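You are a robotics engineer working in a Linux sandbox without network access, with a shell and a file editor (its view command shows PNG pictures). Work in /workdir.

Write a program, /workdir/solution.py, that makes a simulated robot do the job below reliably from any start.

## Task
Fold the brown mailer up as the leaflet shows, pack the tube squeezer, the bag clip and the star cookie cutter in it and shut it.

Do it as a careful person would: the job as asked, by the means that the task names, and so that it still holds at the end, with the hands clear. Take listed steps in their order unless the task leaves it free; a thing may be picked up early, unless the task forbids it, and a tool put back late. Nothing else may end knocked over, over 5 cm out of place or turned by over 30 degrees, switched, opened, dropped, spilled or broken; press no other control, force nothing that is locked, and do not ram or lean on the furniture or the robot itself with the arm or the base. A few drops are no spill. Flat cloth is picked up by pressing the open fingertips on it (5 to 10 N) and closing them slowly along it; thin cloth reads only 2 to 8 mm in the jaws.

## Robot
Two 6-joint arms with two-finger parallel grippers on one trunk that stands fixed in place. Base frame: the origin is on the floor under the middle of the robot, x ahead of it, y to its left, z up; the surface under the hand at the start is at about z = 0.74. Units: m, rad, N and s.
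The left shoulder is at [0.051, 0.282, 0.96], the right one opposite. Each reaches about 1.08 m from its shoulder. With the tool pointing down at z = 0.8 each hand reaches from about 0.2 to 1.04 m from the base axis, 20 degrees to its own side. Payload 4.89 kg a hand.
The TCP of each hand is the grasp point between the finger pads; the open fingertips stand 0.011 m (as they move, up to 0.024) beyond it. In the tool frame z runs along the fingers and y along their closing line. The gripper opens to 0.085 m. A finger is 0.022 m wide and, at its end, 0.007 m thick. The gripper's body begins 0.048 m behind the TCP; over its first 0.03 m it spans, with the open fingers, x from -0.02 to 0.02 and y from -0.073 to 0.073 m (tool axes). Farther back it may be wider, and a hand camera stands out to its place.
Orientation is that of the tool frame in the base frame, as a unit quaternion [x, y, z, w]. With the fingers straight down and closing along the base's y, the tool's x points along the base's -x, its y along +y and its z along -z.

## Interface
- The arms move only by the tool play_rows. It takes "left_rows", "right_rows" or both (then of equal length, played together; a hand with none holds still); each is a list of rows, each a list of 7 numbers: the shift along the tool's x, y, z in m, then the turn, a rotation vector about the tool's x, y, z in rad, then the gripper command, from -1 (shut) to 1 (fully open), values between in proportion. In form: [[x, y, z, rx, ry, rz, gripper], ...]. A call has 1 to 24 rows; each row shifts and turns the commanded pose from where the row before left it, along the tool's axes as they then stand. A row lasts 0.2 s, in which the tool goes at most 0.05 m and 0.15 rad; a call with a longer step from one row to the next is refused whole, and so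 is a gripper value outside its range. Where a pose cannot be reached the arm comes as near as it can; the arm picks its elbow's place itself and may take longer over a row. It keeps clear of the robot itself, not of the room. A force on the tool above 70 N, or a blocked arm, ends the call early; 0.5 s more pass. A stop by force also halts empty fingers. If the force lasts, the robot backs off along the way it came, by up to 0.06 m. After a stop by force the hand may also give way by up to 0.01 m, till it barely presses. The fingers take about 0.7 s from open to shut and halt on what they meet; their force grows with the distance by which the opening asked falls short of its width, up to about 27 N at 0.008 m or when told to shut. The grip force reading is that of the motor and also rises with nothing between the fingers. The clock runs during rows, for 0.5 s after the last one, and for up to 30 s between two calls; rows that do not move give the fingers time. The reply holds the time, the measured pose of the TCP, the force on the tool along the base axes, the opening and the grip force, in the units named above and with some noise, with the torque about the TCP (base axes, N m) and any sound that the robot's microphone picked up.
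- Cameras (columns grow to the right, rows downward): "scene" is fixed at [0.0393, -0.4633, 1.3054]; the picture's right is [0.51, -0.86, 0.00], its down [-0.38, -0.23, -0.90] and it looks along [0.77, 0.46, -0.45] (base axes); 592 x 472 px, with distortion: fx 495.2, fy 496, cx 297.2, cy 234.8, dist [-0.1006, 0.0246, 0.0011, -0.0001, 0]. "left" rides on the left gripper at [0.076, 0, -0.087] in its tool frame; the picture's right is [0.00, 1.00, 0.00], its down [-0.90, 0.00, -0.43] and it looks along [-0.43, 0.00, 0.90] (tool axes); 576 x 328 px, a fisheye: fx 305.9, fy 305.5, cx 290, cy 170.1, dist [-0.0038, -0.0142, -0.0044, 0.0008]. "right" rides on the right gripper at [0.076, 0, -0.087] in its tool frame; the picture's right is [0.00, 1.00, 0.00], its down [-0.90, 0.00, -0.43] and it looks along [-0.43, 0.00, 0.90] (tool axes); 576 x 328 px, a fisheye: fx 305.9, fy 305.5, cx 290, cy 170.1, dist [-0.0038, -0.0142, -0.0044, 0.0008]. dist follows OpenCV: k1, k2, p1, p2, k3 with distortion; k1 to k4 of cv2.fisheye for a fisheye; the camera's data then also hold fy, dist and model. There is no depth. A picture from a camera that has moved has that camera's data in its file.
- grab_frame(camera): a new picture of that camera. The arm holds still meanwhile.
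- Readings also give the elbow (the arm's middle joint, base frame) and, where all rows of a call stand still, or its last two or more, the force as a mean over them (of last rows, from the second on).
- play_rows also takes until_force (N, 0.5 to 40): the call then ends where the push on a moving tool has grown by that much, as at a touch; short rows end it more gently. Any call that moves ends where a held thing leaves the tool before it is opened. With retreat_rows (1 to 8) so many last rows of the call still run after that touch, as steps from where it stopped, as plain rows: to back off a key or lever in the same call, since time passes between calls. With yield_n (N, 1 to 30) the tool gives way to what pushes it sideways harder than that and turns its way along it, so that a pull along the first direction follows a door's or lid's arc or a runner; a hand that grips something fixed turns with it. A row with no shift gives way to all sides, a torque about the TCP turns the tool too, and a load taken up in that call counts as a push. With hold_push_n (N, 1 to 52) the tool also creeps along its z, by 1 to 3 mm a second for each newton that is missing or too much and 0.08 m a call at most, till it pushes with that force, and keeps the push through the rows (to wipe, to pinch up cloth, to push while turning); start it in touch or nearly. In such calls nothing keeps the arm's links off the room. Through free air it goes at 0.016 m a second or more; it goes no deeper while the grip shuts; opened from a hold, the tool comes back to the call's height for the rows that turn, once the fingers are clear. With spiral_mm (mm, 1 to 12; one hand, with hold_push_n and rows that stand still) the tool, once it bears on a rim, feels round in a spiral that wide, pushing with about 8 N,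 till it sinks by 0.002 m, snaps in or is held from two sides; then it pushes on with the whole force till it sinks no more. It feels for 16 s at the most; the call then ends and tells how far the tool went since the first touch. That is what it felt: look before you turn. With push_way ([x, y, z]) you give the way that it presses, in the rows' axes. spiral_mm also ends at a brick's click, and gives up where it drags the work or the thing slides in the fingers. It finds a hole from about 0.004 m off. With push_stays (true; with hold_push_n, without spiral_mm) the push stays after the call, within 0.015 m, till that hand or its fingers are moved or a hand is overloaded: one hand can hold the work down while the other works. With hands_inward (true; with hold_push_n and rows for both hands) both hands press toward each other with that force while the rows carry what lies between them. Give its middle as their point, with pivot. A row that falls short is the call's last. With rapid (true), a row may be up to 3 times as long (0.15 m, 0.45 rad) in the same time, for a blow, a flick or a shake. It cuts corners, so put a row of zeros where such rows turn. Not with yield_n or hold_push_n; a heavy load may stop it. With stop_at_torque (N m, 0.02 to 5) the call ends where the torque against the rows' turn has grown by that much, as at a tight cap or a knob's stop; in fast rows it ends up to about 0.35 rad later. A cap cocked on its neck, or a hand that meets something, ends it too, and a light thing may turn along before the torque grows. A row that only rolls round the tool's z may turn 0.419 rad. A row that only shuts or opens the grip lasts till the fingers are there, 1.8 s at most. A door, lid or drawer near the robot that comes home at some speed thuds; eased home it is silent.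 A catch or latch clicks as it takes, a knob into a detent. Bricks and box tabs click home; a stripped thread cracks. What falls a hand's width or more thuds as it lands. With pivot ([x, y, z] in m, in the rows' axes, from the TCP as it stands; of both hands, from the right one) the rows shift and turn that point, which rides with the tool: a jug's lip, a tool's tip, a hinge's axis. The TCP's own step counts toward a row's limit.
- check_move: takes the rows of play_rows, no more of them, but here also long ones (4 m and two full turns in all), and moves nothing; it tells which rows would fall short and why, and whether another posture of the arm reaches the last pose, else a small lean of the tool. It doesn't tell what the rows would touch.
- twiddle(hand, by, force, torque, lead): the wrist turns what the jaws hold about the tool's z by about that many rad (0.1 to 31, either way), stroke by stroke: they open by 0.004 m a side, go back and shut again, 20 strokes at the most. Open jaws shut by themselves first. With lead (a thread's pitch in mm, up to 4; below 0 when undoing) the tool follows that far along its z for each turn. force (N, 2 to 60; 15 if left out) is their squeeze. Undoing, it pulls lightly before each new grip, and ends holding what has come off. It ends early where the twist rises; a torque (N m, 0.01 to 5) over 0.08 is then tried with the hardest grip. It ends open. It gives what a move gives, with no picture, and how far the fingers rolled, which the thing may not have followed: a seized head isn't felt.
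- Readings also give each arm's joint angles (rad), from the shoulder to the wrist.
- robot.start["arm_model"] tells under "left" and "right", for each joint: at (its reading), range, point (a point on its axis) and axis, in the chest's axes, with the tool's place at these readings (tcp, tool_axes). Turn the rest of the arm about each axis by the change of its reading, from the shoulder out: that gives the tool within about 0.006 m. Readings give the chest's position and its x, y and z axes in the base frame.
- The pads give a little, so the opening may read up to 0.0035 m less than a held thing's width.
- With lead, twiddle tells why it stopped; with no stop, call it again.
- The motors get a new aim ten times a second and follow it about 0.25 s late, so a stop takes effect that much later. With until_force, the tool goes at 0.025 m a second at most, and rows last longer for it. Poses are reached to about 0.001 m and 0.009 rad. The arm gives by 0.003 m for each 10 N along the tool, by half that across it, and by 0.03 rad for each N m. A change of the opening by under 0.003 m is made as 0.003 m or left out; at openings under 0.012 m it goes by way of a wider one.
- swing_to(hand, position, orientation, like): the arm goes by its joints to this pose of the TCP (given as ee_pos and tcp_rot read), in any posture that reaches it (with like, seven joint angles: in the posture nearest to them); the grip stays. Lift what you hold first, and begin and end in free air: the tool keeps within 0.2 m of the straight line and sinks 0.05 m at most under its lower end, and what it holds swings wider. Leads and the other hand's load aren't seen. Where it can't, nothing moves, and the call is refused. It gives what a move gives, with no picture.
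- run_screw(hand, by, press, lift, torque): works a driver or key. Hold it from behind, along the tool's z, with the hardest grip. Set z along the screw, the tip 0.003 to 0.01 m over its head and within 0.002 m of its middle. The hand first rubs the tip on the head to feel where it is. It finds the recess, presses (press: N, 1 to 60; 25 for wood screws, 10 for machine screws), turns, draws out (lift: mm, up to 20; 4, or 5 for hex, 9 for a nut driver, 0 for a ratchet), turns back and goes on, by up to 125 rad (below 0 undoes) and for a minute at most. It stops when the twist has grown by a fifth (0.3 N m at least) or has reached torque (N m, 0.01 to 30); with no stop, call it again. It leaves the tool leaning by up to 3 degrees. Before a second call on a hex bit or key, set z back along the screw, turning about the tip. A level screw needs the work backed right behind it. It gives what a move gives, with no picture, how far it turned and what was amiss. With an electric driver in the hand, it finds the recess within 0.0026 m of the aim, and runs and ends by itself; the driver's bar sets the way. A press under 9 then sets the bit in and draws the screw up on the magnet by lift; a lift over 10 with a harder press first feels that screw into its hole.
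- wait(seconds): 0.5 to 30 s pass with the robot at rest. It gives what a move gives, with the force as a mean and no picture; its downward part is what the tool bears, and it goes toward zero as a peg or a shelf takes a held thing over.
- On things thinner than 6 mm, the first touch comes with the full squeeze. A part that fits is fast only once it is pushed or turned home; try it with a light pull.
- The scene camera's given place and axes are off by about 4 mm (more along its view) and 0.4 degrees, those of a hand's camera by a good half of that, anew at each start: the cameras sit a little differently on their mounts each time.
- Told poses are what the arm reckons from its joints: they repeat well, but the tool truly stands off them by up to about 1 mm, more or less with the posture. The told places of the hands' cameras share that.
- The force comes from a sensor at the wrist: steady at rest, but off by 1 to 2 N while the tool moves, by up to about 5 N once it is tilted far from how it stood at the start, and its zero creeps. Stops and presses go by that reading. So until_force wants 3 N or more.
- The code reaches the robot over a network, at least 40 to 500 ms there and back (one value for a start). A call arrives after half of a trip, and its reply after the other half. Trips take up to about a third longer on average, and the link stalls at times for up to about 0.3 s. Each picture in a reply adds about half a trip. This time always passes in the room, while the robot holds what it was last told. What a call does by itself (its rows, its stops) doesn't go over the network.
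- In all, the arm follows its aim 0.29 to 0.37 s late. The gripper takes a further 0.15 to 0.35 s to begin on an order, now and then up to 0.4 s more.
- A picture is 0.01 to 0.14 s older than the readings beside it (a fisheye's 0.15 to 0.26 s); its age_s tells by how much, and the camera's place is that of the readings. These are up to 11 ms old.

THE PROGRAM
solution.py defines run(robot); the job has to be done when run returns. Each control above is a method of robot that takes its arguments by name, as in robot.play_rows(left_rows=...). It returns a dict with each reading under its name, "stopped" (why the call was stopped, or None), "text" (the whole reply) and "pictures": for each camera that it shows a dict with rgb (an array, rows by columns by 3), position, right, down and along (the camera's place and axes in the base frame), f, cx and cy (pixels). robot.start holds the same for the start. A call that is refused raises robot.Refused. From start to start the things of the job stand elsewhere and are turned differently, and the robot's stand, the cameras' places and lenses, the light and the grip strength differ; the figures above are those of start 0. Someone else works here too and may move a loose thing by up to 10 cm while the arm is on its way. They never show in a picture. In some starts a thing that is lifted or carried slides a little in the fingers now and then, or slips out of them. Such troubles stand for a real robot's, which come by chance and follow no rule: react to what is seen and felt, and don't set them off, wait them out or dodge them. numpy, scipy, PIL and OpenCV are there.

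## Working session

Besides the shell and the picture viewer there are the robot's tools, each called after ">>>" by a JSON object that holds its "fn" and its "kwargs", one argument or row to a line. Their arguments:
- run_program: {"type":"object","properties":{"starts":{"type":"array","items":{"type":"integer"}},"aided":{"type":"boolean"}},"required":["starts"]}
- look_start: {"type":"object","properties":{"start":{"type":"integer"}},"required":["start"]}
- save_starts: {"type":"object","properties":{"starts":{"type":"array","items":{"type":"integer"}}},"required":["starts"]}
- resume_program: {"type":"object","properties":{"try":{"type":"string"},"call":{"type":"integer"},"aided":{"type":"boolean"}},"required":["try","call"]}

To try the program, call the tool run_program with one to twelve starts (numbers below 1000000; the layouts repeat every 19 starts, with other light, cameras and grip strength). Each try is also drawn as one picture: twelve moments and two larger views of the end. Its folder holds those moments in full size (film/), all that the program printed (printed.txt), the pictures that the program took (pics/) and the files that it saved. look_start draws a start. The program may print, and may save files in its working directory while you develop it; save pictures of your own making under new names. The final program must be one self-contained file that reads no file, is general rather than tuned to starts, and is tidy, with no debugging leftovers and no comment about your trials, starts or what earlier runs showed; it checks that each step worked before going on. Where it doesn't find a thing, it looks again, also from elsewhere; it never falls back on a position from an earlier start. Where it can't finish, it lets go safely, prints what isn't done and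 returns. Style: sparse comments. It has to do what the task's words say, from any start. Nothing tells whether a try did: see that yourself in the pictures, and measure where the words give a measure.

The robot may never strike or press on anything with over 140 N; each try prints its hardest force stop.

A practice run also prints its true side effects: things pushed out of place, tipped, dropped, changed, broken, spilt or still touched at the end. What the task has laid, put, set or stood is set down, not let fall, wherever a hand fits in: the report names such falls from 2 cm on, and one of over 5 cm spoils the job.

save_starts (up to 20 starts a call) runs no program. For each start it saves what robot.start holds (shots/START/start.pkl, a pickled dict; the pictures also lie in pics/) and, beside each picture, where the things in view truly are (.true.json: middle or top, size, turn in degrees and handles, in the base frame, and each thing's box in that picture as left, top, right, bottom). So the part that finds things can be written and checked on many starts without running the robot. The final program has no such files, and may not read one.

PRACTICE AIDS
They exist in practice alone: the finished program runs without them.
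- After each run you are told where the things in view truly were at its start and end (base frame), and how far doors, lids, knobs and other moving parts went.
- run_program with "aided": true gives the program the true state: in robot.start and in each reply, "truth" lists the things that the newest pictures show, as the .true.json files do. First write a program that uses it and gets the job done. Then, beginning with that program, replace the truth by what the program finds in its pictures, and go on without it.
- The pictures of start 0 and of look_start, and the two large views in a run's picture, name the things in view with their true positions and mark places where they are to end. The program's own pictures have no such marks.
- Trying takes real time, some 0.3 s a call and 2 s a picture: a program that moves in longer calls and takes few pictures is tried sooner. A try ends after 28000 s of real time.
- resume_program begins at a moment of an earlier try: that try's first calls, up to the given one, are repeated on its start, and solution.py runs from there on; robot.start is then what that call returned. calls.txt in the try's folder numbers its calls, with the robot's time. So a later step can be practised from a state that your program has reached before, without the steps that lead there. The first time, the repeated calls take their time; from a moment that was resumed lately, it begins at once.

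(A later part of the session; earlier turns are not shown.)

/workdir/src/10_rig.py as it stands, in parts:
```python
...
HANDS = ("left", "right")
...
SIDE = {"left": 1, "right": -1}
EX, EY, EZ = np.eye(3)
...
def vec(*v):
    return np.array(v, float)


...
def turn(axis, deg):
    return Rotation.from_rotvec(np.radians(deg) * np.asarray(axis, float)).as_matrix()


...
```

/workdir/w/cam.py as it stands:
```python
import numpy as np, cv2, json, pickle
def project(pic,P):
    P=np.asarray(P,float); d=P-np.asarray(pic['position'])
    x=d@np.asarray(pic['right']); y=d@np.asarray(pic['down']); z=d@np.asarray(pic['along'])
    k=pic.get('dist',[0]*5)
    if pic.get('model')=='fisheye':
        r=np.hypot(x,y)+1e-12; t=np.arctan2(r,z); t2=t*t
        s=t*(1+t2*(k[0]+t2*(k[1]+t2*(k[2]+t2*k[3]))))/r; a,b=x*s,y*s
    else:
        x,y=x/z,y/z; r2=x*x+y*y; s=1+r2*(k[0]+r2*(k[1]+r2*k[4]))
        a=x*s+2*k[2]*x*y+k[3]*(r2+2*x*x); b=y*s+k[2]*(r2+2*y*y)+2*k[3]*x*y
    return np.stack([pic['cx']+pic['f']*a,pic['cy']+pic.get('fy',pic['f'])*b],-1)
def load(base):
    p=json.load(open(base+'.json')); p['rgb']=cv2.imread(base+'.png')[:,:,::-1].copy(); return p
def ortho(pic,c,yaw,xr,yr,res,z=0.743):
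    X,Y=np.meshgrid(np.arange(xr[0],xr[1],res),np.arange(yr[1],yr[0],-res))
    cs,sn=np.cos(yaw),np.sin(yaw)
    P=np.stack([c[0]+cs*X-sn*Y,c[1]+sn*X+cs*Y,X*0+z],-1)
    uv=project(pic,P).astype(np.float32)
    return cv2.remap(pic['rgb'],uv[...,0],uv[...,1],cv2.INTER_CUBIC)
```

View /workdir/runs/032_start4/film.png

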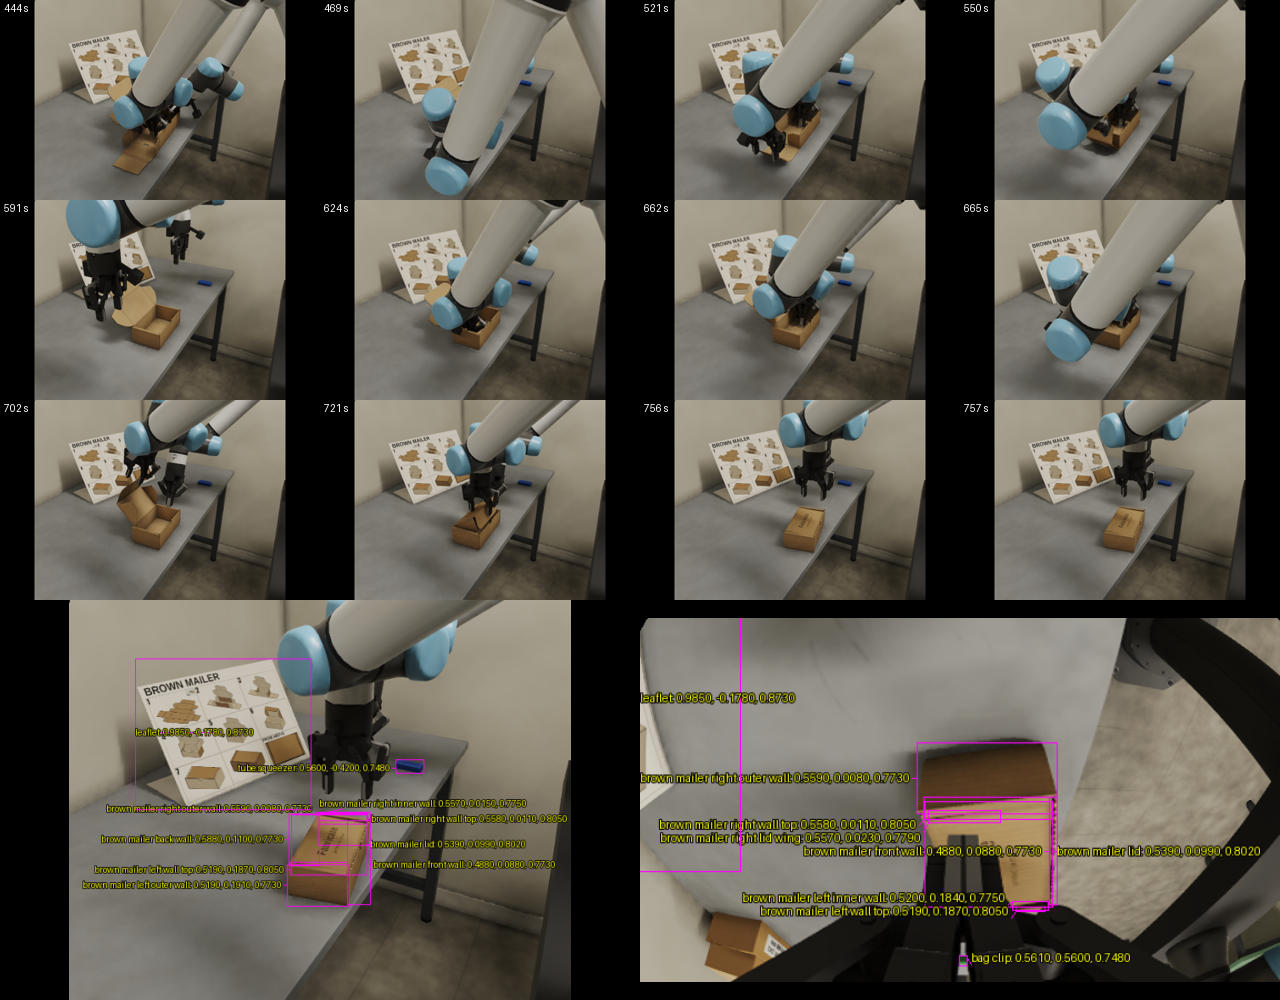

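```bash
cd /workdir && cat w/tab.py w/mos.py; python3 - <<'EOF'
import json,glob,pickle
import numpy as np
for n in range(19):
    T={}
    for c in ('scene','left','right'):
        for t in json.load(open(f'shots/{n}/pics/000_{c}.true.json'))['things']: T[t['name']]=t
    if n==4:
        for k in T:
            if not k.startswith('brown mailer ') or 'inside' in k: print(T[k])
    f=lambda k: (f"{T[k]['centre'][0]:.3f},{T[k]['centre'][1]:+.3f},{T[k].get('yaw',0):+4.0f}" if k in T else '-'.center(17))
    print(n, f('brown mailer'), T['brown mailer'].get('size'), '|', f('leaflet'), T.get('leaflet',{}).get('size'),'|', f('tube squeezer'), f('bag clip'), f('star cookie cutter'))
EOF
```

```text
import json,numpy as np,pickle
for i in range(19):
    T={}
    for c in ['scene','left','right']:
        for t in json.load(open(f'shots/{i}/pics/000_{c}.true.json'))['things']: T[t['name']]=t
    d=pickle.load(open(f'shots/{i}/start.pkl','rb'))
    print(i, 'chest',d['chest position'],d['chest axes'][0],'L',d['left_ee_pos'],'R',d['right_ee_pos'], 'cam',d['pictures']['scene']['position'])
    for n in ['brown mailer','brown mailer inside','tube squeezer','bag clip','star cookie cutter']:
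        if n in T: t=T[n]; print('    ',n,t.get('centre',t.get('top')),t['size'],t['yaw'])
    if i==0: pass
    print('    other',[n for n in T if not n.startswith('brown') and n not in ['tube squeezer','bag clip','star cookie cutter']])
import sys,pickle,numpy as np,cv2
sys.path.insert(0,'w')
from cam import project
def mosaic(pics,res=0.004):
    x,y=np.meshgrid(np.arange(1.25,0.2,-res),np.arange(0.8,-0.8,-res),indexing='ij')
    P=np.stack([x,y,x*0+.742],-1); best=np.full(x.shape,1e9); out=np.zeros(x.shape+(3,),np.uint8)
    for p in pics:
        uv=project(p,P).astype(np.float32); u,v=uv[...,0],uv[...,1]
        ok=(u>5)&(u<570)&(v>2)&(v<325)&~((v>205)&(((u>40)&(u<200))|((u>380)&(u<545))))
        d=np.linalg.norm(P-np.array(p['position']),axis=-1)+1e9*~ok
        im=cv2.remap(p['rgb'],u,v,cv2.INTER_LINEAR); m=d<best; out[m]=im[m]; best[m]=d[m]
    return out
if __name__=='__main__':
    ims=[]
    for n in range(9):
        d=pickle.load(open(f'runs/015_start{n}/survey.pkl','rb'))
        im=mosaic(d['pics'])[:,:,::-1].copy()
        for x in np.arange(.3,1.25,.1): cv2.line(im,(0,int((1.25-x)/.004)),(8,int((1.25-x)/.004)),(0,0,255))
        cv2.putText(im,str(n),(15,20),0,.7,(0,0,255),2); ims.append(im)
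    cv2.imwrite('w/a.png',np.vstack([np.hstack(ims[i:i+3]) for i in(0,3,6)]))
0 0.743,-0.037,-118 [0.186, 0.103, 0.003] |         -         None | 0.766,-0.257, -93 0.793,+0.292, -39 0.709,+0.412,-161
1 0.620,-0.101, +35 [0.186, 0.103, 0.003] |         -         None | 0.498,-0.389, -64 0.554,+0.353,+174 0.583,+0.205, -36
2 0.468,+0.055, -83 [0.186, 0.103, 0.003] |         -         None | 0.561,-0.269,-170 0.688,+0.270, -71 0.464,+0.381,-159
3 0.754,+0.107,-109 [0.186, 0.103, 0.003] |         -         None | 0.659,-0.201, +51 0.699,+0.361, +95 0.581,+0.178,+116
{'name': 'brown mailer', 'centre': [0.616, -0.037, 0.741], 'size': [0.186, 0.103, 0.003], 'yaw': -101.0, 'tilt': 0, 'foot_top_z': [0.74, 0.743], 'box': [349, 121, 479, 210]}
{'name': 'tube squeezer', 'centre': [0.724, -0.266, 0.748], 'size': [0.072, 0.034, 0.016], 'yaw': 28.0, 'tilt': 0, 'foot_top_z': [0.74, 0.756], 'box': [242, 210, 283, 256]}
{'name': 'brown mailer inside', 'top': [0.62, -0.038, 0.743], 'size': [0.142, 0.076], 'yaw': -101.0}
{'name': 'bag clip', 'centre': [0.76, 0.167, 0.748], 'size': [0.086, 0.022, 0.016], 'yaw': 44.0, 'tilt': 0, 'foot_top_z': [0.74, 0.756], 'box': [484, 220, 511, 258]}
{'name': 'star cookie cutter', 'centre': [0.602, 0.307, 0.748], 'size': [0.053, 0.051, 0.016], 'yaw': 109.0, 'tilt': 0, 'foot_top_z': [0.74, 0.756], 'box': [556, 147, 576, 176]}
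4 0.616,-0.037,-101 [0.186, 0.103, 0.003] |         -         None | 0.724,-0.266, +28 0.760,+0.167, +44 0.602,+0.307,+109
5 0.494,+0.082,-110 [0.186, 0.103, 0.003] | 0.811,-0.285,-100 [0.42, 0.193, 0.265] | 0.510,-0.353,-133 0.578,+0.367,-178 0.771,+0.164,+139
6 0.696,+0.016, -83 [0.186, 0.103, 0.003] |         -         None | 0.569,-0.184, +91 0.828,+0.282,+165 0.693,+0.470, -11
7 0.629,+0.033,+118 [0.186, 0.103, 0.003] |         -         None | 0.529,-0.361,-150 0.487,+0.233,-147 0.487,+0.339,+162
8 0.548,-0.023, -93 [0.186, 0.103, 0.003] |         -         None | 0.465,-0.336, -26 0.684,+0.178, -75 0.411,+0.117,+159
9 0.701,+0.119,+143 [0.186, 0.103, 0.003] |         -         None | 0.616,-0.274,  +8 0.861,+0.299, -26 0.541,+0.358,-160
10 0.528,+0.024, -97 [0.186, 0.103, 0.003] | 0.895,-0.254, -87 [0.42, 0.193, 0.265] | 0.598,-0.262,-103 0.601,+0.336, -73 0.688,+0.190, -95
11 0.731,-0.002, -70 [0.186, 0.103, 0.003] |         -         None | 0.733,-0.471,-116 0.812,+0.244, -11 0.672,+0.323, -69
12 0.670,-0.006,  -9 [0.186, 0.103, 0.003] |         -         None | 0.583,-0.348,-159 0.635,+0.315, +16 0.488,+0.187, -64
13 0.702,-0.001,-162 [0.186, 0.103, 0.003] |         -         None | 0.602,-0.300, -56 0.795,+0.231, -60 0.684,+0.215, +73
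14 0.500,-0.061,-141 [0.186, 0.103, 0.003] |         -         None | 0.458,-0.422,+104 0.661,+0.201,+145 0.466,+0.251, -73
15 0.812,+0.021,+104 [0.186, 0.103, 0.003] |         -         None | 0.576,-0.439, +58 0.748,+0.333, -84 0.564,+0.279,+115
16 0.652,+0.100, -69 [0.186, 0.103, 0.003] |         -         None | 0.598,-0.244, +96 0.532,+0.409,+154 0.636,+0.385, +50
17 0.657,+0.110, -62 [0.186, 0.103, 0.003] |         -         None | 0.621,-0.107, +29 0.657,+0.408,-126 0.509,+0.404,+161
18 0.735,+0.143, +49 [0.186, 0.103, 0.003] |         -         None | 0.710,-0.164,  +0 0.721,+0.436,-168 0.764,+0.368,  +7
```

```bash
cd /workdir && python3 w/mos.py && python3 - <<'EOF'
import pickle
d=pickle.load(open('/workdir/runs/015_start0/survey.pkl','rb')); print(d.keys()); p=d['pics'][0]; print({k:v for k,v in p.items() if k!='rgb'})
EOF
cat runs/015_start0/solution.py | tail -22
```

```text
dict_keys(['pics', 'T'])
{'position': array([0.459 , 0.2603, 1.2874]), 'right': array([0.    , 1.    , 0.0016]), 'down': array([ 9.914e-01, -3.000e-04,  1.302e-01]), 'along': array([ 0.1302,  0.0016, -0.9914]), 'f': 305.9, 'cx': 290.0, 'cy': 170.1, 'fy': 305.5, 'dist': array([-0.0038, -0.0142, -0.0044,  0.0008]), 'model': 'fisheye', 'age_s': 0.218}
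    at=lambda r,z: side(c,c.h+c.out*r+Z*(z-c.h[2]),0,W,flip)
    b.move(**{h:at(c.L+5,30)})
    b.move(**{h:at(c.L+5,5)},hold=2); f0=b.force(h)
    for z in np.arange(1,-4,-0.7):
        b.move(**{h:at(c.L+5,z)},hold=2)
        if b.force(h)[2]-f0[2]>1.5: break
    b.rep(f'table {z:.1f}',P,H)
    for r in np.arange(c.L+1,c.L-12,-1.0):
        b.move(**{h:at(r,z)},hold=2); b.rep(f'in {r}',P,H)
        if (b.force(h)-f0)@c.out>F: break
    path=[at(r-c.L*(1-sc(a)[1]),z+c.L*sc(a)[0]) for a in (1,2,3,4,6,8,12,16,20,25)]
    for q in path: b.move(**{h:q},hold=2); b.rep('lift',P,H)
    b.move(**{h:at(c.L+8,z+c.L*sc(top)[0]-5)},hold=2); b.rep('free',P,H)
    return z
def run(robot):
    b=Bot(robot); b.o=np.array([0,0,.74]); V=frame([0,0,-1],[-1,0,0]); out=[]
    for x,y,t in((500,260,18),(620,200,0)):
        R=ry(t)@V
        b.move(left=([x,y,430],R,85),right=([x,-y,430],R,85),hold=2)
        for h in HANDS:
            r=b.snap(h); out.append(r['pictures'][h])
    pickle.dump(dict(pics=out,T=b.T),open('survey.pkl','wb'))
```

View /workdir/w/a.png

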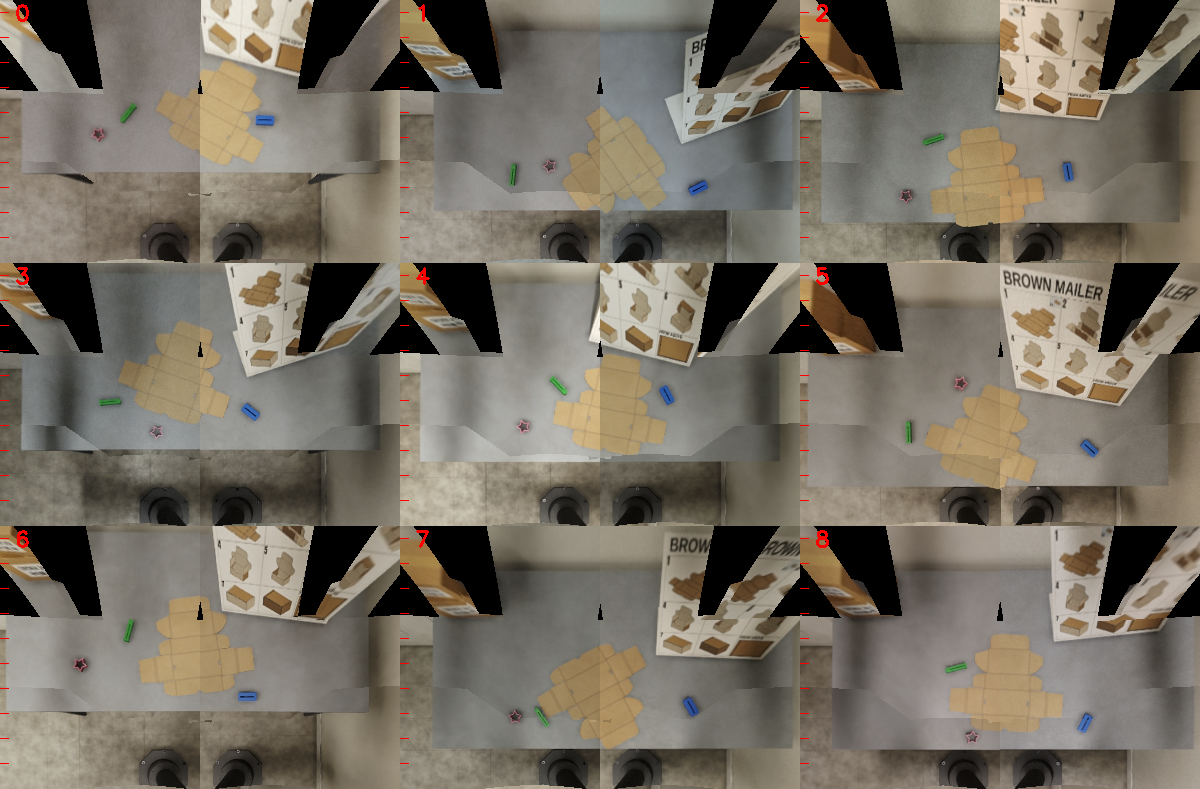

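```bash
cd /workdir && cat > src/20_model.py <<'EOF'


CARD = 3.0


def mailer_panels():
    """Each panel of the blank: its parent, a point on its crease, the way it lies from there, and its outline."""
    def whole(half):
        return half + [(-x, y) for x, y in half[::-1]]

    panels = {
        "base": (None, None, None, whole([(93.4, -51.5), (93.4, 51.5)])),
        "front": ("base", (0, -51.5), -EY, whole([(90, -51.5), (90, -114), (10, -114), (7, -107), (0, -104)])),
        "back": ("base", (0, 51.5), EY, whole([(90, 51.5), (90, 114.3)])),
        "lid": ("back", (0, 114.3), EY, whole([(82.2, 114.3), (82.2, 214)])),
        "flap": ("lid", (0, 214), EY, whole([(77, 214), (77, 251), (74.3, 261), (67, 268.3), (57, 271)])),
    }
    for hand in HANDS:
        s = -SIDE[hand]
        ear = [(90, 54.5), (136, 54.5), (136, 96), (115, 110), (90, 111)]
        for name, parent, x, outline in [
            ("front ear", "front", 90, [(x, -y) for x, y in ear]),
            ("back ear", "back", 90, ear),
            ("wing", "lid", 82.2, [(82.2, 116), (106.6, 123), (121, 141), (135, 165), (135, 190), (82.2, 207)]),
            ("outer", "base", 93.4, [(93.4, -52.5), (156.4, -52.5), (156.4, 52.5), (93.4, 52.5)]),
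            ("top", hand + " outer", 156.4, [(156.4, -52.5), (163.1, -52.5), (163.1, 52.5), (156.4, 52.5)]),
            ("inner", hand + " top", 163.1, [(163.1, -49), (223, -45), (223, 45), (163.1, 49)]),
        ]:
            panels[f"{hand} {name}"] = parent, (s * x, 0), s * EX, [(s * x, y) for x, y in outline]
    return panels


PANELS = mailer_panels()


def mailer_slabs(angles):
    """The corners of both faces of each panel, in the mailer's frame, with its creases bent by `angles`."""
    moves, slabs = {}, []
    for name, (parent, crease, way, outline) in PANELS.items():
        spin, shift = moves.get(parent, (np.eye(3), np.zeros(3)))
        if angles.get(name):
            bend, point = turn(np.cross(way, EZ), angles[name]), vec(*crease, CARD / 2)
            spin, shift = spin @ bend, shift + spin @ (point - bend @ point)
        moves[name] = spin, shift
        slabs.append(np.array([[(x, y, z) for x, y in outline] for z in (0, CARD)]) @ spin.T + shift)
    return slabs
EOF
ls runs/*/pics/*left.png runs/*/pics/*right.png | awk -F/ '{print $2}' | uniq -c | tr '\n' ' '; cat runs/019_start4/printed.txt | cut -c1-150 | head -30
```

```text
      6 002_start0       6 003_start4       4 004_start4       4 005_start4       3 006_start4       4 007_start4       3 008_start4       4 009_start4       4 010_start4       4 011_start4       3 012_start4       4 013_start4       6 015_start0       6 015_start1       6 015_start2       6 015_start3       6 015_start4       6 015_start5       6 015_start6       6 015_start7       6 015_start8       6 015_start9       2 016_start4       2 017_start4       2 018_start4       2 019_start4       3 022_start4       2 023_start4       1 024_start4       1 025_start4       2 027_start4       1 028_start4       2 029_start4       2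 030_start4       3 031_start4       2 032_start4 grip bag clip t=9 l:[-0.4  1.1  3. ] F[-0.9  0.7  0.2] w17.9
lifted t=11 l:[-0.1  0.4 93.3] F[-1.1  0.6 -0.1] w17.9
set t=17 l:[ 0.2 -0.2  5.1] F[-2.  -0.9  5.1] w17.9
grip star cookie cutter t=30 l:[0.5 0.3 4.2] F[-0.2  0.3 -0.1] w48.0
lifted t=32 l:[ 0.7  0.8 94.1] F[-0.4  0.8 -0.2] w48.0
set t=37 l:[0.5 0.  4. ] F[-0.4 -0.3  0.8] w48.0
grip tube squeezer t=50 r:[0.6 0.8 4.2] F[0.3 0.4 0. ] w33.9
lifted t=52 r:[ 0.4  0.8 93.8] F[-0.3  0.1 -0.4] w33.9
set t=57 r:[0.3 0.2 4.7] F[-0.2  0.1 -0.3] w33.9
now [616. -37. 740.] -101.0
pair [811.3  35.1   0. ] [ 579.2 -226.5    0. ] 261.5057810407219
pressed t=68 l:[812.   36.    2.4] F[0.6 1.1 6.5] w0.0 r:[ 579.1 -226.2    2.1] F[-3.  -0.9  9.2] w0.0
dragged t=76 l:[637.1 276.   -0.7] F[ 1.2 -1.1  2.1] w0.0 r:[775.4 -45.5   2.2] F[-3.7 -2.  10.2] w0.0
now [675.  96. 740.] -55.0
pair [847.4 271.7   0. ] [672.6 -40.    0. ] 305.66148423359687
pressed t=83 l:[848.  271.6   2.2] F[-3.  -0.3  8. ] w0.0 r:[672.4 -40.1   2.4] F[-1.7 -0.5  7.5] w0.0
dragged t=90 l:[585.6 298.2   2.3] F[ 3.2 -0.3  9.3] w0.0 r:[767.7  -9.3   2.2] F[-3.7 -2.5 10.9] w0.0
now [650.  76. 740.] -4.0
```

```bash
cd /workdir && cat > w/col.py <<'EOF'
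import sys,pickle,numpy as np,cv2
sys.path.insert(0,'w'); from cam import project
np.set_printoptions(precision=2,suppress=True,linewidth=200)
def feats(rgb):
    L=np.log(cv2.GaussianBlur(rgb.astype(np.float32),(0,0),.7)+8); return np.dstack([L.mean(2),L[...,0]-L[...,2],L[...,1]-(L[...,0]+L[...,2])/2])
for n in range(10):
    d=pickle.load(open(f'runs/015_start{n}/survey.pkl','rb')); T=d['T']
    for i in(2,3):
        p=d['pics'][i]; F=feats(p['rgb'])
        def at(P):
            uv=np.round(project(p,np.array(P))).astype(int).reshape(-1,2); ok=(uv[:,0]>0)&(uv[:,0]<575)&(uv[:,1]>0)&(uv[:,1]<210); return F[uv[ok,1],uv[ok,0]]
        g=np.random.default_rng(0); tab=at(np.c_[g.uniform(.58,.8,800),g.uniform(.3,.6,800)*(1 if i==2 else -1),np.full(800,.74)]); t=np.median(tab,0)
        o=f'{n}{"LR"[i-2]} table{t} sd{np.percentile(np.abs(tab-t),80,axis=0)}'
        m=T['brown mailer']['centre']; c=at(np.array(m)+np.c_[g.uniform(-.07,.07,(300,2)),np.zeros(300)])
        if len(c): o+=f' card{np.median(c,0)-t}'
        for k,ch,s in(('tube squeezer',1,-1),('bag clip',2,1),('star cookie cutter',2,-1)):
            if k in T:
                c=at(np.array(T[k]['centre'])+np.c_[g.uniform(-.03,.03,(900,2)),np.zeros(900)])
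                if len(c)>500: c=c[np.argsort(-s*c[:,ch])[:130]]; o+=f' {k[:4]}{np.median(c,0)-t}'
        print(o)
EOF
python3 w/col.py; python3 - <<'EOF'
import cv2,numpy as np,glob
f=sorted(glob.glob('/workdir/runs/031_start4/pics/*left.png')+glob.glob('/workdir/runs/031_start4/pics/*right.png'))+sorted(glob.glob('/workdir/runs/027_start4/pics/*right.png'))+sorted(glob.glob('/workdir/runs/032_start4/pics/*left.png'))[-1:]
print(f)
rows=[]
for n in (f[1],f[2],f[3]):
    im=cv2.imread(n); L=np.log(cv2.GaussianBlur(im.astype(np.float32),(0,0),.7)+8); w=L[...,2]-L[...,0]
    rows.append(np.hstack([im,cv2.applyColorMap(np.clip(w*255,0,255).astype(np.uint8),cv2.COLORMAP_TURBO)]))
cv2.imwrite('/workdir/w/a.png',np.vstack(rows))
EOF
```

```text
0L table[ 4.89  0.08 -0.01] sd[0.12 0.03 0.01] card[0.09 0.36 0.08] tube[-0.62 -1.34  0.05] bag [-0.56  0.03  0.75] star[-0.27  0.3  -0.26]
0R table[5.   0.08 0.02] sd[0.12 0.02 0.01] card[0.16 0.34 0.08] tube[-0.49 -1.27  0.02] bag [-0.89 -0.02  0.72] star[-0.64  0.41 -0.33]
1L table[4.81 0.05 0.01] sd[0.13 0.02 0.01] card[0.06 0.42 0.08] tube[-0.91 -1.37 -0.06] bag [-0.54 -0.01  0.64] star[-0.06  0.18 -0.17]
1R table[ 4.85 -0.03  0.02] sd[0.39 0.04 0.01] card[0.15 0.37 0.07] tube[-0.68 -1.26 -0.07] bag [-1.15 -0.11  0.71] star[-0.61  0.37 -0.36]
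2L table[4.79 0.06 0.03] sd[0.13 0.02 0.01] card[0.2  0.44 0.07] tube[-0.76 -1.45 -0.06] bag [-0.51 -0.03  0.77]
2R table[4.65 0.18 0.03] sd[0.18 0.03 0.01] card[0.35 0.41 0.06] tube[-0.1  -1.23 -0.04] bag [-0.37 -0.03  0.76] star[-0.64  0.43 -0.31]
3L table[ 4.69 -0.02  0.02] sd[0.37 0.04 0.02] card[0.29 0.37 0.06] tube[-0.38 -1.3   0.04] bag [-0.43 -0.05  0.76] star[ 0.27  0.16 -0.14]
3R table[4.85 0.03 0.02] sd[0.13 0.01 0.01] card[0.21 0.4  0.07] tube[-0.49 -1.17  0.01] bag [-0.51 -0.07  0.85] star[-0.51  0.42 -0.34]
4L table[5.03 0.05 0.02] sd[0.15 0.02 0.01] card[0.14 0.4  0.07] tube[-0.51 -1.33  0.01] bag [-0.51 -0.01  0.77] star[-0.02  0.23 -0.21]
4R table[4.81 0.06 0.03] sd[0.13 0.02 0.01] card[0.19 0.4  0.07] tube[-0.67 -1.39  0.  ] bag [-0.48 -0.03  0.78] star[-0.5   0.4  -0.33]
5L table[4.86 0.14 0.01] sd[0.1  0.02 0.  ] card[0.17 0.34 0.07] tube[-0.64 -1.38  0.01] bag [-0.57  0.    0.65] star[-0.15  0.29 -0.28]
5R table[4.8  0.15 0.01] sd[0.23 0.06 0.02] card[0.26 0.32 0.07] tube[-0.47 -1.22 -0.01] bag [-1.13  0.03  0.69] star[-0.36  0.41 -0.34]
6L table[5.   0.06 0.01] sd[0.1  0.02 0.01] card[0.03 0.39 0.07] tube[-0.45 -1.27  0.03] bag [-0.72  0.01  0.8 ] star[-0.77  0.45 -0.33]
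6R table[4.82 0.09 0.01] sd[0.11 0.02 0.01] card[0.16 0.38 0.07] tube[-0.24 -0.97 -0.04] bag [-1.09  0.01  0.81] star[-1.48  0.61 -0.43]
7L table[4.74 0.06 0.02] sd[0.13 0.02 0.01] card[0.1  0.47 0.07] tube[-0.77 -1.43 -0.06] star[-0.12  0.24 -0.22]
7R table[4.7  0.12 0.03] sd[0.44 0.11 0.01] card[0.24 0.42 0.07] tube[-0.64 -1.32 -0.09] bag [-0.6  -0.03  0.56] star[-0.49  0.32 -0.28]
8L table[ 4.86  0.08 -0.01] sd[0.33 0.03 0.01] card[0.18 0.36 0.07] tube[-0.6  -1.4   0.05] bag [-0.36 -0.03  0.66]
8R table[ 4.9   0.04 -0.01] sd[0.14 0.02 0.01] card[0.14 0.38 0.07] bag [-0.48 -0.05  0.77]
9L table[ 4.81 -0.05  0.01] sd[0.14 0.01 0.01] card[0.14 0.42 0.06] tube[-0.55 -1.37  0.02] bag [-0.63 -0.03  0.77] star[-0.15  0.26 -0.23]
9R table[4.77 0.04 0.01] sd[0.24 0.12 0.01] card[0.21 0.41 0.06] tube[-0.56 -1.27 -0.01] bag [-1.11 -0.04  0.8 ] star[-0.7   0.39 -0.33]
['/workdir/runs/031_start4/pics/304_left.png', '/workdir/runs/031_start4/pics/309_left.png', '/workdir/runs/031_start4/pics/310_right.png', '/workdir/runs/027_start4/pics/136_right.png', '/workdir/runs/027_start4/pics/220_right.png', '/workdir/runs/032_start4/pics/390_left.png']
```

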